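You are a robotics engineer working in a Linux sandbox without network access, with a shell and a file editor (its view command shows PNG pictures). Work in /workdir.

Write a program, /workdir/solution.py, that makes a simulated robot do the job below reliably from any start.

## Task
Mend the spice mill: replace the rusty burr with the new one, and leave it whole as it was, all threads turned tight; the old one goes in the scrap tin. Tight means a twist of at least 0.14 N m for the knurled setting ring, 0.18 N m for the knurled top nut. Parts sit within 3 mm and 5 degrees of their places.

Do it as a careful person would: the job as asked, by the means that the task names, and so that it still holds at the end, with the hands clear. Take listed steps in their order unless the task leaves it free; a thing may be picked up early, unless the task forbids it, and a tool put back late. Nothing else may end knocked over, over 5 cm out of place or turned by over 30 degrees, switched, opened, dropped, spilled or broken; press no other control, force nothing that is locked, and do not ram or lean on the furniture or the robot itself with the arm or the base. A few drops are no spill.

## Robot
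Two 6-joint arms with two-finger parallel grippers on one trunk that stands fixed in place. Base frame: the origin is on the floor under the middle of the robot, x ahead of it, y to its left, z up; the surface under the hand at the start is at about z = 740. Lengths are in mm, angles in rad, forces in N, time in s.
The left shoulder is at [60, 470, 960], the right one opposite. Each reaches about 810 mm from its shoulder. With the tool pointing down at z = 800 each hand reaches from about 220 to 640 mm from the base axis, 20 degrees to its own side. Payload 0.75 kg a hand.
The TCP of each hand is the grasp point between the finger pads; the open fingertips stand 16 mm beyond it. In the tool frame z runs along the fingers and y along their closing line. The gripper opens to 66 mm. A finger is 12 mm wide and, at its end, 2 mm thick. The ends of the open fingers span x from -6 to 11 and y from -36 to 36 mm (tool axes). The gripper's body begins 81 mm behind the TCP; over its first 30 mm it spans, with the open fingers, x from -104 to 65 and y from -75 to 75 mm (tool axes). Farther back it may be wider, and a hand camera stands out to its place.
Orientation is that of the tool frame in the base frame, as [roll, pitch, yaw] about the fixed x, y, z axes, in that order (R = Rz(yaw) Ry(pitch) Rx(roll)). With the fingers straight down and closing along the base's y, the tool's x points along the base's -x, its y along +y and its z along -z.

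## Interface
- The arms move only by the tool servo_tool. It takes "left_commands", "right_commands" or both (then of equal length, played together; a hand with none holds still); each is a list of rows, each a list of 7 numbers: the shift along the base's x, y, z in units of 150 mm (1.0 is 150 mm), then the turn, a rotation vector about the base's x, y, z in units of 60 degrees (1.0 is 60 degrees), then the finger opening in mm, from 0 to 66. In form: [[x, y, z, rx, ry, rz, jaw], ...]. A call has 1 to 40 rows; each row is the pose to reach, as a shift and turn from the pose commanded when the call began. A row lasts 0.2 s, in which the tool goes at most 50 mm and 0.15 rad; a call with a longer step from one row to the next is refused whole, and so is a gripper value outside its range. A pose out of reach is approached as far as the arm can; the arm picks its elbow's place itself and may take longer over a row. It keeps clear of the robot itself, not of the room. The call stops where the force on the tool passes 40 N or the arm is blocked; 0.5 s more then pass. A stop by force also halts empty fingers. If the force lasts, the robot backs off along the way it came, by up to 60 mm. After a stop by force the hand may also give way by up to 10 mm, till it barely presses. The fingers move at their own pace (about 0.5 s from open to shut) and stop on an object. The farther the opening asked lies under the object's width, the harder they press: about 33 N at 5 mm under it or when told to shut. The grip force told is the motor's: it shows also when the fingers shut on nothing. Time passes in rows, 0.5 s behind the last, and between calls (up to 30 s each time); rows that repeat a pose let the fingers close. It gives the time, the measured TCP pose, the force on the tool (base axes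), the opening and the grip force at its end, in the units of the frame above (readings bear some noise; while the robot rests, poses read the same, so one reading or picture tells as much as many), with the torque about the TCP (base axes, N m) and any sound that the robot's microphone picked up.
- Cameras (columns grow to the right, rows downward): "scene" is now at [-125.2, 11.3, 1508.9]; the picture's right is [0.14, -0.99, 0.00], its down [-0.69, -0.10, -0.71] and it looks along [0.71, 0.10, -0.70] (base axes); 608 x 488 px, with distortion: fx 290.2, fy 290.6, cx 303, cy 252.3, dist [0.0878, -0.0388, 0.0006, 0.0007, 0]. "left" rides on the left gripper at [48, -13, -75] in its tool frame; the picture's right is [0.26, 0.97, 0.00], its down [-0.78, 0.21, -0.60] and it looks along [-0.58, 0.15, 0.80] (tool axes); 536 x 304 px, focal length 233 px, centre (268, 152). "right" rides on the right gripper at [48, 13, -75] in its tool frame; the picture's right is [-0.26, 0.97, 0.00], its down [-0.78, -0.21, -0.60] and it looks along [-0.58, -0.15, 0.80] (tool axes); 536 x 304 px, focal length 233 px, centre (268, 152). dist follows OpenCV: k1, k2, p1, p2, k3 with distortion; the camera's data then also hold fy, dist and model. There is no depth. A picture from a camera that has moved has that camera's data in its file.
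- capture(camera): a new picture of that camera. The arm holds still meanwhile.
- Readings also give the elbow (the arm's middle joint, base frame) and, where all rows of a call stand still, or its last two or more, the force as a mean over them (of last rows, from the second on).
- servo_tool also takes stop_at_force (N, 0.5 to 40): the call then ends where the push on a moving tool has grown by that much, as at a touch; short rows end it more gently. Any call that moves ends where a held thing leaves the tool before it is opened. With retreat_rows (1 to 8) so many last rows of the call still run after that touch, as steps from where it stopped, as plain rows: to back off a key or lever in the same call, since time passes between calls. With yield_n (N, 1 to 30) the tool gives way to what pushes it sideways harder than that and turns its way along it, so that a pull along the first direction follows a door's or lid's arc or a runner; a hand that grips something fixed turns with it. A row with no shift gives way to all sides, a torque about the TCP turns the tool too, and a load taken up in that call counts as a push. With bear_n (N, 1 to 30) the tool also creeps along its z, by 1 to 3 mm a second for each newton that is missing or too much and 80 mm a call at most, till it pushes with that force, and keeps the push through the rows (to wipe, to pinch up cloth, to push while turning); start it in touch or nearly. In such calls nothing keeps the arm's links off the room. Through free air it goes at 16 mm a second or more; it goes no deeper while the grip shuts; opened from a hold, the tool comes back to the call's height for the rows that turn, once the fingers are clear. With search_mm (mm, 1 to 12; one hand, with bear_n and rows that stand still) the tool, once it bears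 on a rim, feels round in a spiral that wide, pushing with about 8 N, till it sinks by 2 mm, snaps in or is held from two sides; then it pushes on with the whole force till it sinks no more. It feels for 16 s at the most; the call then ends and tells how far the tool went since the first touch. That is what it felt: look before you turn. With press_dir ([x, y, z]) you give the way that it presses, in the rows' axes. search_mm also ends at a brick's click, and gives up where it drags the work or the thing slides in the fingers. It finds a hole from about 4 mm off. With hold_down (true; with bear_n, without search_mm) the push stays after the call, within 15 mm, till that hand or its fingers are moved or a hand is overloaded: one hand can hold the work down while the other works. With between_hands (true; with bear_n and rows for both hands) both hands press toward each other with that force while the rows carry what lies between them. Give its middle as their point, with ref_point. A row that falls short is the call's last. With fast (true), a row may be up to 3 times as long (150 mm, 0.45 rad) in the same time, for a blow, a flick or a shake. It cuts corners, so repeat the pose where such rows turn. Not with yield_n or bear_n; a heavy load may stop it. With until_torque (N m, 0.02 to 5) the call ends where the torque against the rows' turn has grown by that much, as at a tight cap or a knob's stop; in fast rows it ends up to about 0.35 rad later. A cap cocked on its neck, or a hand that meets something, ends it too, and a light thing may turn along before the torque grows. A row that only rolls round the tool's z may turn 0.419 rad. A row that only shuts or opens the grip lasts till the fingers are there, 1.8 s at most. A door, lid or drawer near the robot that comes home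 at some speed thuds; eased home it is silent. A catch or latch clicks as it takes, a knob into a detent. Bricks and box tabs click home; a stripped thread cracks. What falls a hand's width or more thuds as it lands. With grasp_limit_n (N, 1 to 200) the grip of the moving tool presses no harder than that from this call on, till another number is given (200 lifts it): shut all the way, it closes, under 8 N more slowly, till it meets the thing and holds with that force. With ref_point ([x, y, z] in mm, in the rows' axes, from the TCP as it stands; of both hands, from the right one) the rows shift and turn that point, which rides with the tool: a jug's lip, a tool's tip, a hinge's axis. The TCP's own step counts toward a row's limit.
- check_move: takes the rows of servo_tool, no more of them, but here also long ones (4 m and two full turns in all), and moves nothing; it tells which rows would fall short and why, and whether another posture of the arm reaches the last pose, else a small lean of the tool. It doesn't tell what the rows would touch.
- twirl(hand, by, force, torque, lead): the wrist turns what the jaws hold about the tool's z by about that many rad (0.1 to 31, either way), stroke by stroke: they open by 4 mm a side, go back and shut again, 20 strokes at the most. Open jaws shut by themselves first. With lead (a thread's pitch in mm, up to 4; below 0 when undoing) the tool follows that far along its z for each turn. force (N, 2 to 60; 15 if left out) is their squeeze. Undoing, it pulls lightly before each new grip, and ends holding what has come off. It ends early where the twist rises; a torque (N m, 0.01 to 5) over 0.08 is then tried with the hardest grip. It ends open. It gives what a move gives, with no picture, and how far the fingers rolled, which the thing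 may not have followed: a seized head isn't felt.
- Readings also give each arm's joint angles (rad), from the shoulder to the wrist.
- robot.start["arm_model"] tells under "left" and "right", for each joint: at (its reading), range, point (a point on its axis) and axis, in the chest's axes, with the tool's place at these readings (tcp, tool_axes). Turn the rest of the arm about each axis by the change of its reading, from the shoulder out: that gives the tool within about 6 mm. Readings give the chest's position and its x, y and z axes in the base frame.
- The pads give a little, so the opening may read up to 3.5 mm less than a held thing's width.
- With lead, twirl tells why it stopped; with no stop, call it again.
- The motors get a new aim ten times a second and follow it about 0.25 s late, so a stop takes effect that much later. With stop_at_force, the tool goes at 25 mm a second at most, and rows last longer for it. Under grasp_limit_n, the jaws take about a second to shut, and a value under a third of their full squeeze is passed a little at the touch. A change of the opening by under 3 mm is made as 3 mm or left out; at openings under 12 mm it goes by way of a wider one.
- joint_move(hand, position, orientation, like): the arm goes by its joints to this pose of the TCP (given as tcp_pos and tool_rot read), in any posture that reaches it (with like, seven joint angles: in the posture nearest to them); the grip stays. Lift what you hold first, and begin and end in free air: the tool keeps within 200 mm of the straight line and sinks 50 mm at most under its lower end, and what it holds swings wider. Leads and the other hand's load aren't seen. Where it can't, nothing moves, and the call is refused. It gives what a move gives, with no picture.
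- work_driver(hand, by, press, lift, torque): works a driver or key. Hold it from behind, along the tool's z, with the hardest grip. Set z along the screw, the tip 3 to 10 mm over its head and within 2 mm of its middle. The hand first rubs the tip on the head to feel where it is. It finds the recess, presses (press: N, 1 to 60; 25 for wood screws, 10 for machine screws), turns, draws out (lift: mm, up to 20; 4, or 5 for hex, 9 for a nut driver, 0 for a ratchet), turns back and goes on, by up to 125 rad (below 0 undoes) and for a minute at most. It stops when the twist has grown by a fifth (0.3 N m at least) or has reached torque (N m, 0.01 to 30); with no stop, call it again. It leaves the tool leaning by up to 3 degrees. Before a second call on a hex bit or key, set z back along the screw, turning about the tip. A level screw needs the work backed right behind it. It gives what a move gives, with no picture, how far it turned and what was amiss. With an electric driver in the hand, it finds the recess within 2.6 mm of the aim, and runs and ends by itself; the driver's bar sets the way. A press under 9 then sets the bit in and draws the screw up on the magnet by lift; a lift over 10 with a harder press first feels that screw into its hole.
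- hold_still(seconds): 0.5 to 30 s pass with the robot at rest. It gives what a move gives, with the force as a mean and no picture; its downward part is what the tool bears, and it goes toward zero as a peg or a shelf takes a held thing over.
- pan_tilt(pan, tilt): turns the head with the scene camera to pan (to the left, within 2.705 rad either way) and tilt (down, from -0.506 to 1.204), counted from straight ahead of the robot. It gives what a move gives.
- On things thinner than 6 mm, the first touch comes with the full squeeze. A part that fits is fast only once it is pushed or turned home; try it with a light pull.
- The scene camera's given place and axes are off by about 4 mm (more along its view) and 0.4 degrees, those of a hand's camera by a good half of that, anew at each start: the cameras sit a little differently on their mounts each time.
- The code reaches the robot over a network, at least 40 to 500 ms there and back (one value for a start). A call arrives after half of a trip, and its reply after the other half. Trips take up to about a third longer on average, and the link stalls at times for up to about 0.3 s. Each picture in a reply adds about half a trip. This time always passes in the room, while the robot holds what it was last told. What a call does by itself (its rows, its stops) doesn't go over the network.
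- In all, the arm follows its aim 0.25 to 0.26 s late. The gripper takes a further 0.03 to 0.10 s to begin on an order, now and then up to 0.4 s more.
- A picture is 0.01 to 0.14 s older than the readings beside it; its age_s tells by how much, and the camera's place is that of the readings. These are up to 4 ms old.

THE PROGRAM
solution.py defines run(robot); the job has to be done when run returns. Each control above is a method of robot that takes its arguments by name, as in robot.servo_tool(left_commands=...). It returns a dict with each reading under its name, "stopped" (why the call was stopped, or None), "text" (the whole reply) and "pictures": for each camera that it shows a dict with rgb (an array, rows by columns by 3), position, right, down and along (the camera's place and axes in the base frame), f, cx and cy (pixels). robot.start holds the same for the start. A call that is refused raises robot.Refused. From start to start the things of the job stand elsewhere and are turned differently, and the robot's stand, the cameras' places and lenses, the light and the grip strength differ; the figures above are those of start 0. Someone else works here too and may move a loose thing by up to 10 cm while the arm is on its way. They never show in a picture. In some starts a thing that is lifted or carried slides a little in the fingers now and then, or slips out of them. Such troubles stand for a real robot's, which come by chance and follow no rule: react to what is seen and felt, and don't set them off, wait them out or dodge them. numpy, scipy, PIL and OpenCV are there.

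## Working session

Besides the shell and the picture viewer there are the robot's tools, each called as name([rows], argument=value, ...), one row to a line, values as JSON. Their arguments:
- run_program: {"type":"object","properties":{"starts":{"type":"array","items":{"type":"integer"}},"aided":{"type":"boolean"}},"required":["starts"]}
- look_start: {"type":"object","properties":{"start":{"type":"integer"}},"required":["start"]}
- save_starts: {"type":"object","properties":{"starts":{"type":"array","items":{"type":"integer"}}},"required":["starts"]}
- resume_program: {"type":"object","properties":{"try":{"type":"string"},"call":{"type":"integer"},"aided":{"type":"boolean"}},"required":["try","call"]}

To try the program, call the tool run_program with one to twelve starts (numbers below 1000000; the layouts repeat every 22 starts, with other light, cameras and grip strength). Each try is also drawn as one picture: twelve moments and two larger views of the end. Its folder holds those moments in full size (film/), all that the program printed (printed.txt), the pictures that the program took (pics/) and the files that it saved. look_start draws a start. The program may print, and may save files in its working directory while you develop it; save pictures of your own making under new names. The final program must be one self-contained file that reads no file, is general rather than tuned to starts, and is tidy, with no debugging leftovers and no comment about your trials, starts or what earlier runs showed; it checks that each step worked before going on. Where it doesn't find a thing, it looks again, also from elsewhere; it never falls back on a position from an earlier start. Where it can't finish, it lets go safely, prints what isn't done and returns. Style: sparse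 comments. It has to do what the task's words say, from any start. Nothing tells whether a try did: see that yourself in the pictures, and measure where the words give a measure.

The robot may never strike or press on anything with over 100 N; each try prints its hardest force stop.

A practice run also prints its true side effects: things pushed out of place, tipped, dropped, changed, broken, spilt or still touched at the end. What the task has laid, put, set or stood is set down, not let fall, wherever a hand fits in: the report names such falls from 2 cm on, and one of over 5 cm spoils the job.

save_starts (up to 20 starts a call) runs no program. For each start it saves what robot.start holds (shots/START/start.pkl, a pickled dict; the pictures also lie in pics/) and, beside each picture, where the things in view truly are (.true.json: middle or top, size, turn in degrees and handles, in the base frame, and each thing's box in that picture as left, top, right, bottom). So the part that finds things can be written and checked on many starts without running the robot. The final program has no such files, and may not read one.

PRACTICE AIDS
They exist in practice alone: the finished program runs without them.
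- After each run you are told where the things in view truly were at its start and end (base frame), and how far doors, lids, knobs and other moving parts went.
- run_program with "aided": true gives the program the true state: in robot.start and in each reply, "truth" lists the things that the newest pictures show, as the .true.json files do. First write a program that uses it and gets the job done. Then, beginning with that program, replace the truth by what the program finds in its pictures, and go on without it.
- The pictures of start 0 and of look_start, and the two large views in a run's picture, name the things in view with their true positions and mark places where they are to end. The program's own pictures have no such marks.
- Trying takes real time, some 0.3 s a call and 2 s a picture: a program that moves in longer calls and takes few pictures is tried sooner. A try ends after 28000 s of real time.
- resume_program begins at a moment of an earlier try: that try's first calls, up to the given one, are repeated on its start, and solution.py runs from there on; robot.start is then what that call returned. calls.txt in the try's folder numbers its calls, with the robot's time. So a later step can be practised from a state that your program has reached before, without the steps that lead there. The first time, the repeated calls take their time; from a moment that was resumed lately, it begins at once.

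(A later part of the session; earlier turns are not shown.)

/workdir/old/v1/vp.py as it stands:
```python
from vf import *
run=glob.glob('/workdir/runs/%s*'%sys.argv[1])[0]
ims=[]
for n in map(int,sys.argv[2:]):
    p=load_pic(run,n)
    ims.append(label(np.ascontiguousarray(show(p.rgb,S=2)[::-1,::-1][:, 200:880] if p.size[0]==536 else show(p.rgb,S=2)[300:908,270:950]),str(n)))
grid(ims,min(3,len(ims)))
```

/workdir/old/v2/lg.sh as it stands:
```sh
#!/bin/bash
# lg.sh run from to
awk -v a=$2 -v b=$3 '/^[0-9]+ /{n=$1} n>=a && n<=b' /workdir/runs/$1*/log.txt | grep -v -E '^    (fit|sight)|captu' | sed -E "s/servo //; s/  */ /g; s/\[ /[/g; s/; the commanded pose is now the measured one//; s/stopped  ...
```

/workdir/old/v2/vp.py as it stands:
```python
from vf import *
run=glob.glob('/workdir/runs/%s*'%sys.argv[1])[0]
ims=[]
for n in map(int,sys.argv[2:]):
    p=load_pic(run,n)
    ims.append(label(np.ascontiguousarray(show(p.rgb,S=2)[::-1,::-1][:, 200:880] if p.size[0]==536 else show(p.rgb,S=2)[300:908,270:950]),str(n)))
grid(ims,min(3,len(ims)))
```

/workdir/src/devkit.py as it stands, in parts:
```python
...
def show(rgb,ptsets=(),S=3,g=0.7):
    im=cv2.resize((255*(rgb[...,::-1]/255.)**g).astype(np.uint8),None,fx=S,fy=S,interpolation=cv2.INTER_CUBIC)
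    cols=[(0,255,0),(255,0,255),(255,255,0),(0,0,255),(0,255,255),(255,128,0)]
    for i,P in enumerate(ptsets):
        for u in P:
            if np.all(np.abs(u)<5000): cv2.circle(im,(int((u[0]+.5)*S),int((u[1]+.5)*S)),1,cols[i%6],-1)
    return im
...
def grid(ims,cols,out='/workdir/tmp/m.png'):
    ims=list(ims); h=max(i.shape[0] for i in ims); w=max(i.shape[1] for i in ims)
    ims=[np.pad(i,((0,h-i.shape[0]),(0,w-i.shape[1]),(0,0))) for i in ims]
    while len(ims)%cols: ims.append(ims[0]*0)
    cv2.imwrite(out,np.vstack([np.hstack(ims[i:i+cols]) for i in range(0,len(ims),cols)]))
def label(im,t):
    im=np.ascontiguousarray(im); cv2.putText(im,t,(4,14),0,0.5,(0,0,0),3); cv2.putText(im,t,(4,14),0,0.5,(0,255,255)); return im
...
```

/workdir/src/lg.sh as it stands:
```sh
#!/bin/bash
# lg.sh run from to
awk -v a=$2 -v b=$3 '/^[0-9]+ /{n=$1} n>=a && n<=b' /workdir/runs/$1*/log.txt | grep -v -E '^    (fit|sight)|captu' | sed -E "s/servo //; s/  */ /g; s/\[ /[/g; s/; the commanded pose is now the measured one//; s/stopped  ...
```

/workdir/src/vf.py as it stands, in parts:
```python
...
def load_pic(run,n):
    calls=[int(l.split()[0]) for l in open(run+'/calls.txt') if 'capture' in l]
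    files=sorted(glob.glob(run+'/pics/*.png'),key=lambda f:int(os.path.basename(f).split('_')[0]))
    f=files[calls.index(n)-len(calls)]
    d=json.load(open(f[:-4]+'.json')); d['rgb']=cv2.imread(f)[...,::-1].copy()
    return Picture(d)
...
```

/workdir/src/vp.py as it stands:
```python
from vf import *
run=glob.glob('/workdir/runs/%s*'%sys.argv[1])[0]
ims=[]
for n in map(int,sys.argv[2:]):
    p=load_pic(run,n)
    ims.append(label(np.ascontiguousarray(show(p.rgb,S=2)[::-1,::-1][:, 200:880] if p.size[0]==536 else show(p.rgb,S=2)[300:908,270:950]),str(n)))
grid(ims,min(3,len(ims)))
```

```bash
cd /workdir/src; python _slips.py 010 | cut -c1-230; ./lg.sh 038_start37 775 832 170
```

```text
021_start12 grip ('156 299.4', '2', 'p [407.6 59.2 900.8]') last p [408.2 59.9 909. ] slip ('159 306.1', '3', 'p [406.4 59.5 939.3]') row 3  
021_start15 grip ('124 230.2', '2', 'p [497.2 128.2 956.3]') last p [498.4 130. 908.8] slip ('126 233.0', '2', 'p [484.3 118.8 909.4]') row 2  
021_start7 grip ('286 476.2', '2', 'p [310.5 -78.8 778.7]') last p [310.5 -78.8 778.7] slip ('287 477.8', '7', 'p [311.1 -78.8 904.1]') row 5  
021_start8 grip ('402 710.5', '2', 'p [353.6 212.4 758.2]') last p [353.6 212.4 758.2] slip ('403 712.6', '7', 'p [355.8 212.9 935.1]') row 7 thud 
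027_start19 grip ('558 973.1', '2', 'p [319.5 36. 761.1]') last p [319.5 36. 761.1] slip ('559 974.2', '8', 'p [318.6 36.3 818.6]') row 3   crank [304.4 48.9] yaw -142.4 tilt 0.0 TRUE#565 [329.0, 68.0] foot yaw -144.0 tilt 0
027_start19 grip ('586 1015.1', '2', 'p [304.1 48.4 759.4]') last p [304.1 48.4 759.4] slip ('587 1016.6', '8', 'p [304. 47.7 858.5]') row 4   crank [299.4 53.8] yaw -145.4 tilt 0.0 TRUE#593 [326.0, 69.0] foot yaw -147.0 tilt 0
027_start23 grip ('312 592.8', '2', 'p [392.3 -67.9 782.6]') last p [392.3 -67.9 782.6] slip ('313 594.6', '8', 'p [392.9 -68. 889.7]') row 4   new burr [393.1 -68.0 744.0] yaw -7.6 tilt 0.0 TRUE#319 [388.0, -67.0] foot 744.0 yaw 
027_start23 grip ('474 877.0', '2', 'p [349.1 240.6 760.3]') last p [349.1 240.6 760.3] slip ('475 878.6', '8', 'p [350.5 239.7 858.4]') row 4   crank [353.0 235.0] yaw -69.6 tilt 0.0 TRUE#481 [336.0, 270.0] foot yaw -70.0 tilt 0
027_start23 grip ('522 964.8', '2', 'p [539.6 293.9 759.5]') last p [539.2 293.3 962. ] slip ('524 970.3', '25', 'p [515.9 235.5 962.5]') row 8 thud  top nut [490.9 268.1] yaw 140.1 tilt 0.0 TRUE#529 [488.0, 265.0] foot yaw 11.0 t
027_start23 grip ('573 1065.3', '2', 'p [483.9 306.7 759.1]') last p [381.5 291.6 781.8] slip ('590 1114.7', '6', 'p [382.6 290.8 766.2]') row 4   top nut [393.8 312.0] yaw 135.1 tilt 0.0 TRUE#596 [393.0, 308.0] foot yaw 22.0 tilt
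027_start24 grip ('155 277.3', '2', 'p [560.1 236.3 909.6]') last p [452.1 382.4 963.6] slip ('160 283.7', '9', 'p [454.6 381.6 823.8]') row 7 thud  crank [494.4 356.1] yaw -33.2 tilt 0.0 TRUE#166 [453.0, 370.0] foot yaw -33.0 til
027_start24 grip ('436 702.5', '2', 'p [435.7 103.7 760.3]') last p [435.7 103.7 760.3] slip ('437 704.0', '8', 'p [435.8 104. 884.7]') row 5   setting ring [432.0 106.4] yaw 74.8 tilt 0.0 TRUE#443 [422.0, 100.0] foot yaw -113.0 t
027_start29 grip ('127 235.4', '2', 'p [396.9 27.8 924.2]') last p [397.9 27.3 957.2] slip ('133 247.9', '25', 'p [431.4 213.8 958.8]') row 22 thud  top nut [361.4 100.8] yaw 95.8 tilt 0.0 TRUE#144 [355.0, 99.0] foot yaw 86.0 tilt
038_start30 grip ('217 377.2', '2', 'p [522.3 175.1 915.9]') last p [522.3 175.1 915.9] slip ('218 380.4', '15', 'p [510.5 169. 915.4]') row 11  
038_start35 grip ('466 819.3', '2', 'p [342. 110. 780.1]') last p [342. 110. 780.1] slip ('467 820.8', '8', 'p [341.2 109.8 885.7]') row 4   new burr [340.2 109.0] yaw -0.0 tilt 0.0 TRUE#478 [339.0, 104.0] foot yaw -121.0 tilt 0
038_start37 grip ('372 635.0', '2', 'p [507.4 -168. 781.6]') last p [507.4 -168. 781.6] slip ('373 636.7', '8', 'p [507.7 -168.6 896.9]') row 5   new burr [508.9 -163.5 744.0] yaw 0.0 tilt 0.0 TRUE#384 [496.0, -161.0] foot 744.0 y
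038_start37 grip ('788 1314.0', '2', 'p [500.5 124.6 919. ]') last p [500.5 124.6 919. ] slip ('789 1316.1', '4', 'p [486.4 109.7 918.9]') row 4   top nut on mill TRUE#799 [493.0, 121.0] foot 901.0 yaw 142.0 tilt 0
038_start37 grip ('818 1359.9', '4', 'p [488.7 110.5 922.2]') last p [488.7 110.5 922.2] slip ('819 1360.9', '2', 'p [487.5 111.3 922.8]') row 1   top nut on mill TRUE#829 [493.0, 121.0] foot 901.0 yaw 143.0 tilt 0
038_start40 grip ('400 731.1', '2', 'p [386.1 109.3 778.9]') last p [386.1 109.3 778.9] slip ('401 732.7', '8', 'p [387.1 109.1 880.2]') row 4   new burr [384.2 108.2] yaw -0.0 tilt 0.0 TRUE#412 [375.0, 99.0] foot yaw -71.0 tilt 0
776 1293.0 l 6 p [499.6 143.8 975.3] j6 1.05 F [3.5 -2.4 0.2] Tz 0.01 o 65.9
777 1294.1 l 2 p [482.2 121.5 974.2] j6 1.06 F [-1.6 1.3 -0.9] Tz -0.04 o 65.9
 * #778 1294s located mill [501.4 124.7 740.0] yaw -153.1 TRUE#778 [494.0, 123.0] foot 740.0 yaw -161.0 tilt 0 rel opper -1 ring 159 crank 3 p nut -58
 * #778 1294s measure hopper like 0.81 [-0.1 -0.1 82.0] yaw -8.4 tilt 0.1 TRUE#778 [494.0, 122.0] foot 822.0 yaw -162.0 tilt 0
 * #778 1294s measure crank like 0.87 [0.1 -0.1 149.8] yaw -3.7 TRUE#778 [530.0, 138.0] foot 890.0 yaw -158.0 tilt 0
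779 1300.5 l 5 p [483.7 121.5 972.7] j6 -0.58 F [-1.2 1.3 0.5] Tz 0.0 o 65.9
780 1302.2 l 5 p [451.7 224. 960.1] j6 -0.60 F [3. -1.2 0.2] Tz 0.0 o 65.9
781 1303.8 l 5 p [451.6 223.1 882.1] j6 -0.60 F [0.2 -0.5 0.2] Tz -0.01 o 65.9
 * #782 1304s inspected [501.4 124.7 740.0] yaw -162.0 hopper 0.5 crank 5.2 match 0.81 TRUE#782 [494.0, 123.0] foot 740.0 yaw -161.0 tilt 0 rel opper -1 ring 159 crank 3 
783 1305.8 l 4 p [451.3 223.1 959.7] j6 -0.60 F [0.4 0. -1.4] Tz -0.02 o 65.9
784 1308.9 l 9 p [501.1 123.1 959.2] j6 -0.05 F [-4.5 3.9 -1.3] Tz 0.02 o 43.6
785 1310.2 l 3 p [501.3 123.9 926.5] j6 -0.06 F [5.2 -3.4 0.9] Tz 0.03 o 43.6
786 1311.4 l 3 p [501.7 123.5 922.1] j6 -0.05 F [1.9 -0.5 1.9] Tz -0.02 o 43.6
787 1312.7 l 3 p [501.8 124.1 918.4] j6 -0.05 F [-3.2 1.9 -0.7] Tz -0.01 o 43.6
788 1314.0 l 2 p [500.5 124.6 919. ] j6 -0.05 F [-0.5 1.6 -0.4] Tz 0.03 o 24.8
 shut miss [1.67 -0.51 0.48]
789 1316.1 l 4 p [486.4 109.7 918.9] j6 1.39 F [-3.9 2.9 -0.9] Tz 0.03 o 0.0 STOP4: the held thing left the tool
 * #789 1316s > STOP4: the held thing left the tool
790 1317.0 anchor p [485.8 110. 919.5] j6 1.39 F [-1. 1.5 -0.6] Tz 0.0 o 0.0
 * #790 1317s PRINT Trying to set the crank straight: the top nut left the fingers.
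 * #790 1317s == step 16 set the crank straight wall 1895
791 1318.3 l 2 p [486.1 109.8 919.6] j6 1.39 F [2.5 -1.7 0.1] Tz 0.0 o 19.1
792 1319.6 l 3 p [486.1 109.5 959.2] j6 1.40 F [-4.3 2.8 -1.3] Tz -0.03 o 19.1
793 1320.5 r 1 p [338. -397.4 1058.4] j6 0.05 F [-0.7 -0.8 -1.2] Tz 0.01 o 65.9
794 1322.7 l 7 p [485.7 109.3 957.8] j6 -1.17 F [-3.6 1.4 -1.2] Tz -0.01 o 19.1
795 1324.6 l 4 p [498.5 144.5 975. ] j6 -1.18 F [2.7 -1.1 -0.7] Tz 0.0 o 65.9
797 1326.7 l 6 p [498.4 144. 975.9] j6 1.06 F [1. -0.8 0.1] Tz -0.01 o 65.9
798 1327.8 l 2 p [480.6 119.8 975.6] j6 1.07 F [-2.9 2. -0.8] Tz -0.04 o 65.9
 * #799 1328s measure top nut like 0.90 [0.2 0.3 161.4] yaw 0.0 tilt 2.1 TRUE#799 [493.0, 121.0] foot 901.0 yaw 142.0 tilt 0
 * #799 1328s FOUND top nut on mill TRUE#799 [493.0, 121.0] foot 901.0 yaw 142.0 tilt 0
800 1330.3 l 6 p [482.8 119.1 974.6] j6 -1.17 F [-1.1 1.3 -0.6] Tz -0.01 o 65.9
801 1331.4 l 2 p [499.9 145.2 975.5] j6 -1.19 F [4.3 -2.6 0.6] Tz 0.03 o 65.9
803 1334.5 l 6 p [498.8 146.2 977.9] j6 1.06 F [-1.5 1.5 -1.1] Tz -0.03 o 65.9
804 1335.6 l 2 p [481.1 118.2 972.5] j6 1.07 F [-2.9 2. -0.9] Tz -0.02 o 65.9
 * #805 1336s located mill [501.3 124.0 740.0] yaw -160.5 TRUE#805 [493.0, 122.0] foot 740.0 yaw -159.0 tilt 0 rel opper -1 ring 159 crank 3 p nut -59
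 * #805 1336s measure hopper like 0.81 [-0.1 -0.1 82.0] yaw 0.8 tilt 0.1 TRUE#805 [494.0, 121.0] foot 822.0 yaw -160.0 tilt 0
806 1341.7 l 5 p [481.6 117.7 974. ] j6 -0.74 F [-2. 1.5 -0.2] Tz -0.02 o 65.9
807 1343.5 l 5 p [464.4 226.8 960.7] j6 -0.75 F [2.6 -0.8 0.3] Tz 0.0 o 65.9
808 1345.2 l 5 p [463.6 227. 881.5] j6 -0.75 F [0.2 -0.4 0.7] Tz -0.05 o 65.9
 * #809 1345s inspected [501.3 124.0 740.0] yaw -159.1 hopper -0.6 crank 3.7 match 0.86 TRUE#809 [493.0, 122.0] foot 740.0 yaw -159.0 tilt 0 rel opper -1 ring 159 crank 3
810 1347.1 l 4 p [463.6 227. 963.4] j6 -0.75 F [0.6 -0.1 -0.9] Tz -0.01 o 65.9
811 1350.2 l 9 p [501.8 122.7 958.4] j6 -0.05 F [-4.6 2.8 -1.4] Tz -0.01 o 43.9
812 1351.5 l 3 p [501.3 123.5 927.5] j6 -0.06 F [4.9 -3.7 0.3] Tz 0.02 o 43.9
813 1352.8 l 3 p [500.6 124.4 920.5] j6 -0.05 F [-0.8 1. 1.3] Tz -0.04 o 43.9
814 1354.1 l 3 p [501. 124. 920.4] j6 -0.05 F [1.7 -0.5 -0.6] Tz -0.03 o 43.9
815 1355.3 l 3 p [501.4 123.9 922.3] j6 -0.05 F [-3.6 2.2 -0.9] Tz -0.02 o 43.9
816 1356.6 l 3 p [502. 123.2 920.5] j6 -0.05 F [-1.7 1.2 -0.2] Tz -0.01 o 43.9
817 1358.4 l 2 p [500.9 122.8 920.3] j6 -0.05 F [1.4 -2.7 0.9] Tz 0.04 o 24.8
 shut miss [1.14 0.53 -0.33]
818 1359.9 l 4 p [488.7 110.5 922.2] j6 1.39 F [-5.5 0.9 5. ] Tz -0.02 o 0.0
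 * #818 1360s PRINT Trying to set the crank straight: the top nut left the fingers.
 * #818 1360s == step 16 set the crank straight wall 1950
819 1360.9 l 2 p [487.5 111.3 922.8] j6 1.40 F [-3.4 2.9 -0.8] Tz -0.02 o 0.0 STOP1: the held thing left the tool
 * #819 1361s > STOP1: the held thing left the tool
820 1361.8 anchor p [486.8 111.8 922.8] j6 1.40 F [-1. 0.1 -0.4] Tz -0.02 o 0.0
 * #820 1362s PRINT Trying to set the crank straight: the left arm was stopped (STOP1: the held thing left the tool).
 * #820 1362s == step 16 set the crank straight wall 1954
821 1362.7 l 1 p [486.6 111.8 920.8] j6 1.40 F [3.4 -3.4 0.2] Tz 0.01 o 19.1
822 1363.9 l 3 p [485.8 112.6 959.1] j6 1.40 F [-4. 4.2 -1.5] Tz 0.0 o 19.1
823 1364.8 r 1 p [337.2 -395.8 1060.9] j6 0.05 F [-0.5 0.2 -0.5] Tz 0.05 o 65.9
824 1366.9 l 7 p [487.3 110.4 958.9] j6 -1.16 F [0.8 0. 0. ] Tz 0.05 o 19.1
825 1368.6 l 4 p [500.3 141.8 974.7] j6 -1.18 F [3.3 -3.6 0.5] Tz 0.0 o 65.9
827 1370.8 l 6 p [499.1 142.6 974.9] j6 1.06 F [3.2 -1.9 0.4] Tz -0.03 o 65.9
828 1371.8 l 2 p [479.9 119.2 972.4] j6 1.08 F [-2.1 2.3 -0.9] Tz -0.01 o 65.9
 * #829 1372s measure top nut like 0.96 [0.4 -0.0 161.5] yaw -0.0 tilt 0.8 TRUE#829 [493.0, 121.0] foot 901.0 yaw 143.0 tilt 0
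 * #829 1372s FOUND top nut on mill TRUE#829 [493.0, 121.0] foot 901.0 yaw 143.0 tilt 0
830 1374.2 l 6 p [480.9 118.4 970.6] j6 -1.17 F [-0.9 -0.3 -0.5] Tz 0.06 o 65.9
831 1375.2 l 2 p [500.9 143.2 974.2] j6 -1.18 F [0.2 0.7 -2. ] Tz -0.01 o 65.9
```

```bash
cd /workdir/src; grep -h "measure top nut\|measure setting ring\|measure hopper like 0.[0-4]" /workdir/runs/038_start*/out.txt | cut -c1-150; grep -E "spot|located top|recognise|hand search" /workdir/runs/038_start31/out.txt | cut -c1-150;  ./lg.sh 038_start31 636 668 230
```

```text
#228 391s measure top nut like 0.06 [-0.1 -0.0 164.8] yaw -0.0 tilt 1.1 TRUE#228 [500.0, 156.0] foot 824.0 yaw -21.0 tilt 144
#259 454s measure top nut like 0.07 [0.1 -0.4 167.9] yaw 0.0 tilt 2.2 TRUE#259 [500.0, 156.0] foot 824.0 yaw -21.0 tilt 144
#290 517s measure top nut like 0.01 [0.1 -0.3 167.1] yaw 0.0 tilt 1.9 TRUE#290 [500.0, 156.0] foot 824.0 yaw -21.0 tilt 144
#321 580s measure top nut like 0.02 [0.2 -0.3 169.1] yaw 0.0 tilt 1.4 TRUE#321 [500.0, 156.0] foot 824.0 yaw -21.0 tilt 144
#352 642s measure top nut like 0.00 [0.1 -0.3 168.0] yaw 0.0 tilt 1.5 TRUE#352 [500.0, 156.0] foot 824.0 yaw -21.0 tilt 144
#383 706s measure top nut like 0.04 [0.1 -0.3 168.9] yaw 0.0 tilt 1.5 TRUE#383 [500.0, 156.0] foot 824.0 yaw -21.0 tilt 144
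#578 1040s measure setting ring like 0.62 [-0.3 -0.1 138.6] yaw 0.0 tilt 0.1 TRUE#578 [467.0, 116.0] foot 878.0 yaw 41.0 tilt 0
#538 976s measure setting ring like 0.53 [0.1 -0.4 139.0] yaw 0.0 tilt 0.4 TRUE#538 [453.0, 124.0] foot 878.0 yaw -31.0 tilt 0
#674 1234s measure top nut like 0.69 [-0.2 -0.1 167.8] yaw 0.0 tilt 0.0 TRUE#674 [453.0, 124.0] foot 901.0 yaw 109.0 tilt 0
#859 1609s measure top nut like 0.67 [-0.3 -0.1 161.6] yaw -0.0 tilt 0.2 TRUE#859 [453.0, 124.0] foot 901.0 yaw -1.0 tilt 0
#530 862s measure setting ring like 0.57 [-0.1 -0.2 141.0] yaw -0.0 tilt 0.1 TRUE#530 [415.0, 60.0] foot 878.0 yaw 49.0 tilt 0
#721 1164s measure setting ring like 0.59 [-0.2 -0.1 141.1] yaw 0.0 tilt 0.2 TRUE#721 [411.0, 58.0] foot 878.0 yaw -176.0 tilt 0
#859 1399s measure top nut like 0.85 [-0.0 -0.3 167.4] yaw 0.0 tilt 0.1 TRUE#859 [411.0, 57.0] foot 901.0 yaw -173.0 tilt 0
#1066 1762s measure top nut like 0.84 [0.2 -0.1 167.5] yaw 0.0 tilt 0.0 TRUE#1066 [411.0, 58.0] foot 901.0 yaw 93.0 tilt 0
#1273 2118s measure top nut like 0.74 [0.2 -0.2 160.6] yaw 0.0 tilt 0.1 TRUE#1273 [411.0, 58.0] foot 901.0 yaw -7.0 tilt 0
#584 972s measure setting ring like 0.49 [0.1 -0.1 139.0] yaw -0.0 tilt 0.2 TRUE#584 [495.0, 123.0] foot 878.0 yaw -1.0 tilt 0
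#729 1221s measure top nut like 0.71 [0.1 -0.3 161.7] yaw 0.0 tilt 0.1 TRUE#729 [494.0, 123.0] foot 901.0 yaw 138.0 tilt 0
#799 1328s measure top nut like 0.90 [0.2 0.3 161.4] yaw 0.0 tilt 2.1 TRUE#799 [493.0, 121.0] foot 901.0 yaw 142.0 tilt 0
#829 1372s measure top nut like 0.96 [0.4 -0.0 161.5] yaw -0.0 tilt 0.8 TRUE#829 [493.0, 121.0] foot 901.0 yaw 143.0 tilt 0
#533 929s measure setting ring like 0.52 [-0.3 -0.1 139.2] yaw 0.0 tilt 0.2 TRUE#533 [479.0, 191.0] foot 878.0 yaw 92.0 tilt 0
#662 1170s measure top nut like 0.81 [-0.1 0.1 172.8] yaw 0.0 tilt 0.1 TRUE#662 [479.0, 191.0] foot 901.0 yaw -132.0 tilt 0
#854 1530s measure top nut like 0.87 [-0.1 -0.2 172.6] yaw 0.0 tilt 0.0 TRUE#854 [479.0, 191.0] foot 901.0 yaw 136.0 tilt 0
#1048 1888s measure top nut like 0.84 [-0.0 -0.2 172.6] yaw 0.0 tilt 0.0 TRUE#1048 [479.0, 191.0] foot 901.0 yaw 41.0 tilt 0
#1226 2221s measure top nut like 0.79 [-0.0 -0.2 172.6] yaw 0.0 tilt 0.0 TRUE#1226 [479.0, 192.0] foot 901.0 yaw -50.0 tilt 0
#553 1002s measure setting ring like 0.49 [0.2 -0.2 139.7] yaw 0.0 tilt 0.2 TRUE#553 [515.0, 239.0] foot 878.0 yaw 91.0 tilt 0
#692 1282s measure top nut like 0.70 [0.3 0.4 163.1] yaw -0.0 tilt 0.1 TRUE#692 [515.0, 239.0] foot 901.0 yaw -154.0 tilt 0
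#529 983s measure setting ring like 0.68 [-0.6 -0.5 138.7] yaw -0.0 tilt 0.5 TRUE#529 [485.0, 158.0] foot 878.0 yaw 52.0 tilt 0
#663 1261s measure top nut like 0.77 [-0.2 0.1 169.0] yaw 0.0 tilt 0.0 TRUE#663 [484.0, 158.0] foot 901.0 yaw 168.0 tilt 0
#848 1637s measure top nut like 0.71 [-0.2 0.2 161.7] yaw -0.0 tilt 0.1 TRUE#848 [484.0, 157.0] foot 901.0 yaw 69.0 tilt 0
#635 1062s measure setting ring like 0.52 [0.1 -0.6 140.8] yaw 0.0 tilt 0.3 TRUE#635 [458.0, 77.0] foot 878.0 yaw 17.0 tilt 0
#768 1312s measure top nut like 0.62 [-0.0 -0.2 162.1] yaw 0.0 tilt 0.1 TRUE#768 [458.0, 77.0] foot 901.0 yaw 156.0 tilt 0
#167 330s spot top nut [390.0 310.0 740.0] yaw -130.2 tilt 0.0
#175 342s located top nut [391.1 309.9 740.0] yaw -131.4 tilt 0.0 TRUE#175 [390.0, 312.0] foot 740.0 yaw -129.0 tilt 0 
#197 381s spot crank [424.5 395.1 740.0] yaw -60.7 tilt 0.0
#260 497s spot setting ring [515.0 290.0 740.0] yaw -125.0 tilt 0.0
#289 546s spot hopper [330.0 210.0 740.0] yaw -95.7 tilt 0.0
#317 592s spot rusty burr [325.0 65.0 740.0] yaw -111.2 tilt 0.0
#347 645s spot rusty burr [676.3 -152.4 744.0] yaw -92.0 tilt 0.0
#376 690s spot new burr [325.0 65.0 740.0] yaw -113.4 tilt 0.0
#634 1151s recognise False top nut TRUE#634 [304.0, 295.0] foot 740.0 yaw -140.0 tilt 0
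#646 1178s recognise False top nut TRUE#646 [304.0, 295.0] foot 740.0 yaw -140.0 tilt 0
#658 1202s recognise False top nut TRUE#658 [304.0, 295.0] foot 740.0 yaw -140.0 tilt 0
#667 1226s recognise True top nut* TRUE#667 [304.0, 295.0] foot 740.0 yaw -140.0 tilt 0
#667 1226s hand search top nut* [764.2 198.0 740.0] yaw 6.4 tilt 0.0 TRUE#667 [304.0, 295.0] foot 740.0 yaw -140.0 tilt 0
636 1160.7 l 16 p [357.8 236.2 986.2] j6 2.38 F [2. -1.2 0.5] Tz -0.05 o 66.0
638 1167.9 l 10 p [356.2 237.1 985.5] j6 -1.17 F [1.1 -0.7 -1. ] Tz 0.03 o 66.0
639 1170.6 l 9 p [173.8 448.6 959.6] j6 -1.17 F [1. -1.2 0.4] Tz 0.01 o 66.0
640 1171.8 l 8 p [173.1 448.8 933.6] j6 -1.17 F [0.5 0.9 0.8] Tz -0.03 o 66.0 left hand out of reach, approached as far as the arm can: row 2 (row 2: the arm would meet the robot's body; short by 15.0 mm and 0.0 rad)
 * #640 1172s > left hand out of reach, approached as far as the arm can: row 2 (row 2: the arm would meet the robot's body; short by 15.0 mm and 0.0 rad)
641 1172.8 anchor p [172.2 448.2 933.6] j6 -1.18 F [0.3 -1.5 -0.9] Tz 0.01 o 66.0
643 1175.4 l 7 p [172.3 448.8 934.6] j6 1.32 F [-0.1 0.9 0.1] Tz 0.0 o 66.0
644 1176.5 l 7 p [174.4 447.6 932.3] j6 1.32 F [-0.1 0.8 0.6] Tz 0.01 o 66.0 left hand out of reach, approached as far as the arm can: row 1 (row 1: the arm would meet the robot's body; short by 28.0 mm and 0.07 rad)
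 * #644 1176s > left hand out of reach, approached as far as the arm can: row 1 (row 1: the arm would meet the robot's body; short by 28.0 mm and 0.07 rad)
645 1177.5 anchor p [173.9 446.3 933.3] j6 1.33 F [0. -1.5 0.2] Tz 0.05 o 66.0
 * #646 1178s recognise False top nut TRUE#646 [304.0, 295.0] foot 740.0 yaw -140.0 tilt 0
647 1180.8 l 2 p [173.1 446.2 958.9] j6 1.32 F [0.9 0.3 -1.5] Tz -0.01 o 66.0
648 1183.6 l 10 p [173.4 445.8 959.9] j6 -2.32 F [-1.4 0.4 -1. ] Tz 0.04 o 66.0
649 1186.0 l 8 p [427.8 381.8 985.1] j6 -2.34 F [-2.3 0.4 -0.8] Tz 0.05 o 66.0
651 1194.6 l 17 p [189.5 261.8 960.1] j6 -1.13 F [-0.2 0.1 1.5] Tz -0.04 o 66.0
652 1196.6 l 8 p [189.4 261. 856.9] j6 -1.13 F [1.5 0.5 1.4] Tz -0.04 o 66.0 left hand out of reach, approached as far as the arm can: row 6 (row 6: the arm would meet the robot's body; short by 22.0 mm and 0.0 rad)
 * #652 1197s > left hand out of reach, approached as far as the arm can: row 6 (row 6: the arm would meet the robot's body; short by 22.0 mm and 0.0 rad)
653 1197.6 anchor p [188.7 261.9 856.8] j6 -1.13 F [-0.9 0.5 -1. ] Tz 0.03 o 66.0
655 1200.3 l 7 p [188.4 262.4 857. ] j6 1.20 F [-1. -0.1 -1.2] Tz 0.0 o 66.0
656 1201.3 l 3 p [189.3 258.6 855.2] j6 1.20 F [-0.1 -0.1 0.2] Tz -0.05 o 66.0 left hand out of reach, approached as far as the arm can: row 1 (row 1: the arm would meet the robot's body; short by 24.0 mm and 0.052 rad)
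 * #656 1201s > left hand out of reach, approached as far as the arm can: row 1 (row 1: the arm would meet the robot's body; short by 24.0 mm and 0.052 rad)
657 1202.3 anchor p [188.9 259.5 855.3] j6 1.20 F [0.5 0.2 -1.3] Tz 0.02 o 66.0
 * #658 1202s recognise False top nut TRUE#658 [304.0, 295.0] foot 740.0 yaw -140.0 tilt 0
659 1207.0 l 5 p [187.8 259.8 960. ] j6 1.20 F [0.7 0.4 -2.2] Tz 0.02 o 66.0
660 1211.0 l 16 p [469.3 346.7 956.5] j6 0.02 F [-1.8 1.7 -1.3] Tz 0.06 o 66.0
662 1219.2 l 15 p [722.5 209.9 956.1] j6 -1.14 F [-2.8 0.8 0.4] Tz 0.02 o 66.0
663 1222.0 l 10 p [725.9 206.9 808.8] j6 -1.12 F [-4.8 1.8 6.2] Tz 0.06 o 66.0
665 1224.7 l 6 p [721.2 204.2 795.4] j6 1.13 F [1. -0.9 -0.1] Tz -0.07 o 66.0
666 1225.9 l 2 p [710.5 181. 795.2] j6 1.15 F [5.1 -2.9 -0.7] Tz 0.0 o 66.0
 * #667 1226s recognise True top nut* TRUE#667 [304.0, 295.0] foot 740.0 yaw -140.0 tilt 0
 * #667 1226s hand search top nut* [764.2 198.0 740.0] yaw 6.4 TRUE#667 [304.0, 295.0] foot 740.0 yaw -140.0 tilt 0
 * #667 1226s PRINT Trying to fit the top nut: the top nut could not be measured.
 * #667 1226s == step 15 fit the top nut wall 1706
668 1229.7 l 1 p [709.2 181.3 795. ] j6 1.15 F [0.2 -0.6 -1. ] Tz -0.01 o 66.0
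```

```bash
cd /workdir/src; awk '/^[0-9]+ /{n=$1} n>=615 && n<=667' /workdir/runs/038_start31/log.txt | grep -E "fit|captu|\*" | cut -c1-150; python vp.py 038_start31 627 631 634 637 650 661
```

```text
616 1118.8 captu l 0 {'camera': 'left'} p [359.1 126.3 881.5] j6 0.75 F [0.5 0.4 0.2] Tz 0.01 o 66.0
  * #616 1119s inspected [467.6 113.4 740.0] yaw -98.6 tilt 0.0 hopper -0.4 crank 1.7 match 0.90 TRUE#616 [466.0, 116.0] foot 740.0 yaw -98.0 tilt 0 r
  * #616 1119s == step 15 fit the top nut wall 1580
620 1125.1 captu l 0 {'camera': 'left'} p [425.4 252.4 967.3] j6 2.81 F [ 2.8 -2.1  0.5] Tz 0.02 o 66.0
    fit r 27 swing 0.00 cpu 0.0 ('like 0.61 score 0.61', '[392.4 311.0 739.4] yaw -131.4 tilt 0.0')
    sight True misfit 0.0
622 1127.6 captu l 0 {'camera': 'left'} p [394.8 303.3 805.7] j6 2.74 F [ 0.8 -0.3  0. ] Tz 0.02 o 66.0
    fit r 7 swing 0.00 cpu 0.0 ('like 0.03 score 0.03', '[395.5 319.9 740.1] yaw -131.3 tilt 0.1')
  * #622 1128s NOT sighted top nut like 0.03
    sight False misfit 0.0
624 1130.5 captu l 0 {'camera': 'left'} p [382.9 306.6 803.9] j6 2.08 F [ 1.9 -0.4 -0.8] Tz 0.07 o 66.0
    fit r 7 swing 0.00 cpu 0.0 ('like 0.04 score 0.04', '[391.2 318.8 740.1] yaw -131.4 tilt 0.0')
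  * #624 1130s NOT sighted top nut like 0.04
    sight False misfit 0.0
628 1137.0 captu l 0 {'camera': 'left'} p [267.5 368.7 956.5] j6 0.03 F [ 1.3 -1.3  0. ] Tz 0.02 o 66.0
    fit r 150 swing 0.00 cpu 0.1 ('like 0.61 score 0.61', '[305.9 295.7 739.5] yaw -131.4 tilt 0.2')
    fit r 150 swing 3.14 cpu 3.7 ('like 0.72 score 0.72', '[520.1 420.3 740.6] yaw -143.1 tilt 0.0')
    fit r 150 swing 0.00 cpu 0.2 ('like 0.47 score 0.47', '[521.2 395.4 738.3] yaw -131.4 tilt 0.0')
631 1147.7 captu l 0 {'camera': 'left'} p [509.3 433.2 814. ] j6 -1.12 F [0.9 0.1 0.4] Tz -0.01 o 66.0
634 1151.3 captu l 0 {'camera': 'left'} p [506.4 407.  812.6] j6 1.15 F [-0.9  0.7 -1. ] Tz 0.0 o 66.0
    fit r 30 swing 0.00 cpu 0.1 ('like 0.19 score 0.19', '[546.7 443.9 741.2] yaw 0.0 tilt 0.1')
    fit r 30 swing 0.00 cpu 0.1 ('like 0.14 score 0.14', '[548.6 430.1 738.9] yaw 0.0 tilt 0.1')
    fit r 30 swing 3.14 cpu 1.3 ('like 0.32 score 0.32', '[523.0 419.8 737.7] yaw -97.2 tilt 0.5')
    fit r 30 swing 3.14 cpu 1.4 ('like 0.31 score 0.31', '[525.9 417.8 739.4] yaw -124.4 tilt 0.4')
    fit r 30 swing 0.00 cpu 0.0 ('like 0.26 score 0.26', '[529.3 390.6 740.1] yaw -0.0 tilt 0.2')
    fit r 30 swing 0.00 cpu 0.0 ('like 0.22 score 0.22', '[530.3 433.8 740.5] yaw 0.0 tilt 0.3')
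  * #634 1151s recognise False top nut TRUE#634 [304.0, 295.0] foot 740.0 yaw -140.0 tilt 0
637 1160.7 captu l 0 {'camera': 'left'} p [357.8 236.2 986.2] j6 2.38 F [ 2.  -1.2  0.5] Tz -0.05 o 66.0
    fit r 150 swing 0.00 cpu 0.2 ('like 0.57 score 0.57', '[305.9 294.4 739.7] yaw -131.4 tilt 0.1')
    fit r 150 swing 3.14 cpu 3.6 ('like 0.86 score 0.86', '[182.2 434.4 740.0] yaw 98.0 tilt 0.0')
    fit r 150 swing 0.00 cpu 0.2 ('like 0.51 score 0.51', '[325.7 518.5 740.2] yaw -131.4 tilt 0.0')
  * #640 1172s > left hand out of reach, approached as far as the arm can: row 2 (row 2: the arm would meet the robot's body; short by 15.0 mm and 0.0
642 1172.8 captu l 0 {'camera': 'left'} p [172.2 448.2 933.6] j6 -1.18 F [ 0.3 -1.5 -0.9] Tz 0.01 o 66.0
  * #644 1176s > left hand out of reach, approached as far as the arm can: row 1 (row 1: the arm would meet the robot's body; short by 28.0 mm and 0.0
646 1177.5 captu l 0 {'camera': 'left'} p [173.9 446.3 933.3] j6 1.33 F [ 0.  -1.5  0.2] Tz 0.05 o 66.0
    fit r 30 swing 0.00 cpu 0.0 ('like 0.01 score 0.01', '[167.9 460.6 740.0] yaw 0.0 tilt 0.0')
    fit r 30 swing 0.00 cpu 0.0 ('like 0.06 score 0.05', '[170.2 412.1 740.0] yaw 0.0 tilt 0.0')
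    fit r 30 swing 3.14 cpu 0.8 ('like 0.10 score 0.10', '[192.2 460.5 740.1] yaw 24.3 tilt 0.0')
    fit r 30 swing 3.14 cpu 0.8 ('like 0.38 score 0.38', '[161.0 421.1 740.1] yaw -46.3 tilt 0.2')
    fit r 30 swing 0.00 cpu 0.0 ('like 0.07 score 0.07', '[189.7 462.3 739.9] yaw -0.0 tilt 0.1')
    fit r 30 swing 0.00 cpu 0.0 ('like 0.26 score 0.21', '[160.8 413.6 740.0] yaw 0.0 tilt 0.0')
  * #646 1178s recognise False top nut TRUE#646 [304.0, 295.0] foot 740.0 yaw -140.0 tilt 0
650 1186.0 captu l 0 {'camera': 'left'} p [427.8 381.8 985.1] j6 -2.34 F [-2.3  0.4 -0.8] Tz 0.05 o 66.0
    fit r 150 swing 0.00 cpu 0.1 ('like 0.79 score 0.79', '[305.6 295.1 740.1] yaw -131.4 tilt 0.1')
    fit r 150 swing 3.14 cpu 3.6 ('like 0.80 score 0.80', '[183.6 244.6 738.7] yaw -101.9 tilt 0.0')
    fit r 150 swing 0.00 cpu 0.2 ('like 0.63 score 0.63', '[184.3 277.2 739.4] yaw -131.4 tilt 0.1')
  * #652 1197s > left hand out of reach, approached as far as the arm can: row 6 (row 6: the arm would meet the robot's body; short by 22.0 mm and 0.0
654 1197.6 captu l 0 {'camera': 'left'} p [188.7 261.9 856.8] j6 -1.13 F [-0.9  0.5 -1. ] Tz 0.03 o 66.0
  * #656 1201s > left hand out of reach, approached as far as the arm can: row 1 (row 1: the arm would meet the robot's body; short by 24.0 mm and 0.0
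658 1202.3 captu l 0 {'camera': 'left'} p [188.9 259.5 855.3] j6 1.20 F [ 0.5  0.2 -1.3] Tz 0.02 o 66.0
    fit r 30 swing 0.00 cpu 0.0 ('like 0.08 score 0.08', '[195.5 228.6 740.0] yaw 0.0 tilt 0.1')
    fit r 30 swing 0.00 cpu 0.0 ('like 0.07 score 0.07', '[199.4 235.5 740.2] yaw 0.0 tilt 0.0')
    fit r 30 swing 3.14 cpu 1.0 ('like 0.46 score 0.46', '[175.3 218.9 740.7] yaw -90.5 tilt 0.0')
    fit r 30 swing 3.14 cpu 1.1 ('like 0.23 score 0.23', '[212.8 256.3 740.4] yaw 24.2 tilt 0.1')
    fit r 30 swing 0.00 cpu 0.0 ('like 0.52 score 0.52', '[175.2 222.1 739.8] yaw 0.0 tilt 0.0')
    fit r 30 swing 0.00 cpu 0.0 ('like 0.15 score 0.15', '[199.2 256.7 739.8] yaw 0.0 tilt 0.0')
  * #658 1202s recognise False top nut TRUE#658 [304.0, 295.0] foot 740.0 yaw -140.0 tilt 0
661 1211.0 captu l 0 {'camera': 'left'} p [469.3 346.7 956.5] j6 0.02 F [-1.8  1.7 -1.3] Tz 0.06 o 66.0
    fit r 150 swing 0.00 cpu 0.2 ('like 0.43 score 0.43', '[711.2 340.8 741.0] yaw -131.4 tilt 0.0')
    fit r 150 swing 3.14 cpu 3.2 ('like 0.73 score 0.73', '[753.9 180.7 739.5] yaw 30.7 tilt 0.2')
    fit r 150 swing 0.00 cpu 0.2 ('like 0.65 score 0.65', '[751.2 181.3 740.1] yaw -131.4 tilt 0.1')
664 1222.0 captu l 0 {'camera': 'left'} p [725.9 206.9 808.8] j6 -1.12 F [-4.8  1.8  6.2] Tz 0.06 o 66.0
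667 1225.9 captu l 0 {'camera': 'left'} p [710.5 181.  795.2] j6 1.15 F [ 5.1 -2.9 -0.7] Tz 0.0 o 66.0
    fit r 30 swing 0.00 cpu 0.0 ('like 0.17 score 0.17', '[784.7 164.2 740.3] yaw -0.0 tilt 0.2')
    fit r 30 swing 0.00 cpu 0.1 ('like 0.20 score 0.20', '[771.0 200.5 739.2] yaw 0.0 tilt 0.1')
    fit r 30 swing 3.14 cpu 1.1 ('like 0.59 score 0.59', '[757.6 171.1 739.5] yaw -82.4 tilt 0.0')
    fit r 30 swing 3.14 cpu 1.1 ('like 0.56 score 0.56', '[764.2 198.0 740.9] yaw 6.4 tilt 0.1')
    fit r 30 swing 0.00 cpu 0.0 ('like 0.34 score 0.34', '[757.2 173.0 739.9] yaw -0.0 tilt 0.2')
    fit r 30 swing 0.00 cpu 0.0 ('like 0.35 score 0.35', '[764.0 198.4 740.3] yaw 0.0 tilt 0.7')
  * #667 1226s recognise True top nut* TRUE#667 [304.0, 295.0] foot 740.0 yaw -140.0 tilt 0
  * #667 1226s hand search top nut* [764.2 198.0 740.0] yaw 6.4 tilt 0.0 TRUE#667 [304.0, 295.0] foot 740.0 yaw -140.0 tilt 0
  * #667 1226s PRINT Trying to fit the top nut: the top nut could not be measured.
    step[0](*step[1:])
    r = inner(self, *a, **k)
  * #667 1226s == step 15 fit the top nut wall 1706Traceback (most recent call last):
  File "/workdir/src/vp.py", line 5, in <module>
    p=load_pic(run,n)
  File "/workdir/src/vf.py", line 6, in load_pic
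    f=files[calls.index(n)-len(calls)]
            ~~~~~~~~~~~^^^
ValueError: 627 is not in list
```

```bash
cd /workdir/src; cat devkit.py; python - <<'E'
from vf import *
run='/workdir/runs/038_start31'
ims=[]
for n in (628,637,650,661,634,667):
    p=load_pic(run,n)
    ims.append(label(np.ascontiguousarray(show(p.rgb,S=1)[::-1,::-1]),str(n)))
grid(ims,3)
E
```

```text
import sys,glob,json,pickle,time
sys.path.insert(0,'/workdir/src')
from things import *
np.set_printoptions(precision=2,suppress=True,linewidth=180)
def show(rgb,ptsets=(),S=3,g=0.7):
    im=cv2.resize((255*(rgb[...,::-1]/255.)**g).astype(np.uint8),None,fx=S,fy=S,interpolation=cv2.INTER_CUBIC)
    cols=[(0,255,0),(255,0,255),(255,255,0),(0,0,255),(0,255,255),(255,128,0)]
    for i,P in enumerate(ptsets):
        for u in P:
            if np.all(np.abs(u)<5000): cv2.circle(im,(int((u[0]+.5)*S),int((u[1]+.5)*S)),1,cols[i%6],-1)
    return im
def crop(pic,ptsets,centre,half=100,S=4,g=0.7,flip=True):
    im=show(pic.rgb,ptsets,S,g); im=np.pad(im,((half*S,half*S),(half*S,half*S),(0,0)))
    c=(np.clip(centre,0,pic.size-1).astype(int)+half)*S
    im=im[c[1]-half*S:c[1]+half*S,c[0]-half*S:c[0]+half*S]
    return np.ascontiguousarray(im[::-1,::-1] if flip else im)
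def grid(ims,cols,out='/workdir/tmp/m.png'):
    ims=list(ims); h=max(i.shape[0] for i in ims); w=max(i.shape[1] for i in ims)
    ims=[np.pad(i,((0,h-i.shape[0]),(0,w-i.shape[1]),(0,0))) for i in ims]
    while len(ims)%cols: ims.append(ims[0]*0)
    cv2.imwrite(out,np.vstack([np.hstack(ims[i:i+cols]) for i in range(0,len(ims),cols)]))
def label(im,t):
    im=np.ascontiguousarray(im); cv2.putText(im,t,(4,14),0,0.5,(0,0,0),3); cv2.putText(im,t,(4,14),0,0.5,(0,255,255)); return im
def truth0(s):
    T={}
    for c in ['scene','left','right']:
        for th in json.load(open(f'/workdir/shots/{s%22}/pics/000_{c}.true.json'))['things']: T[th['name']]=th
    return T
```

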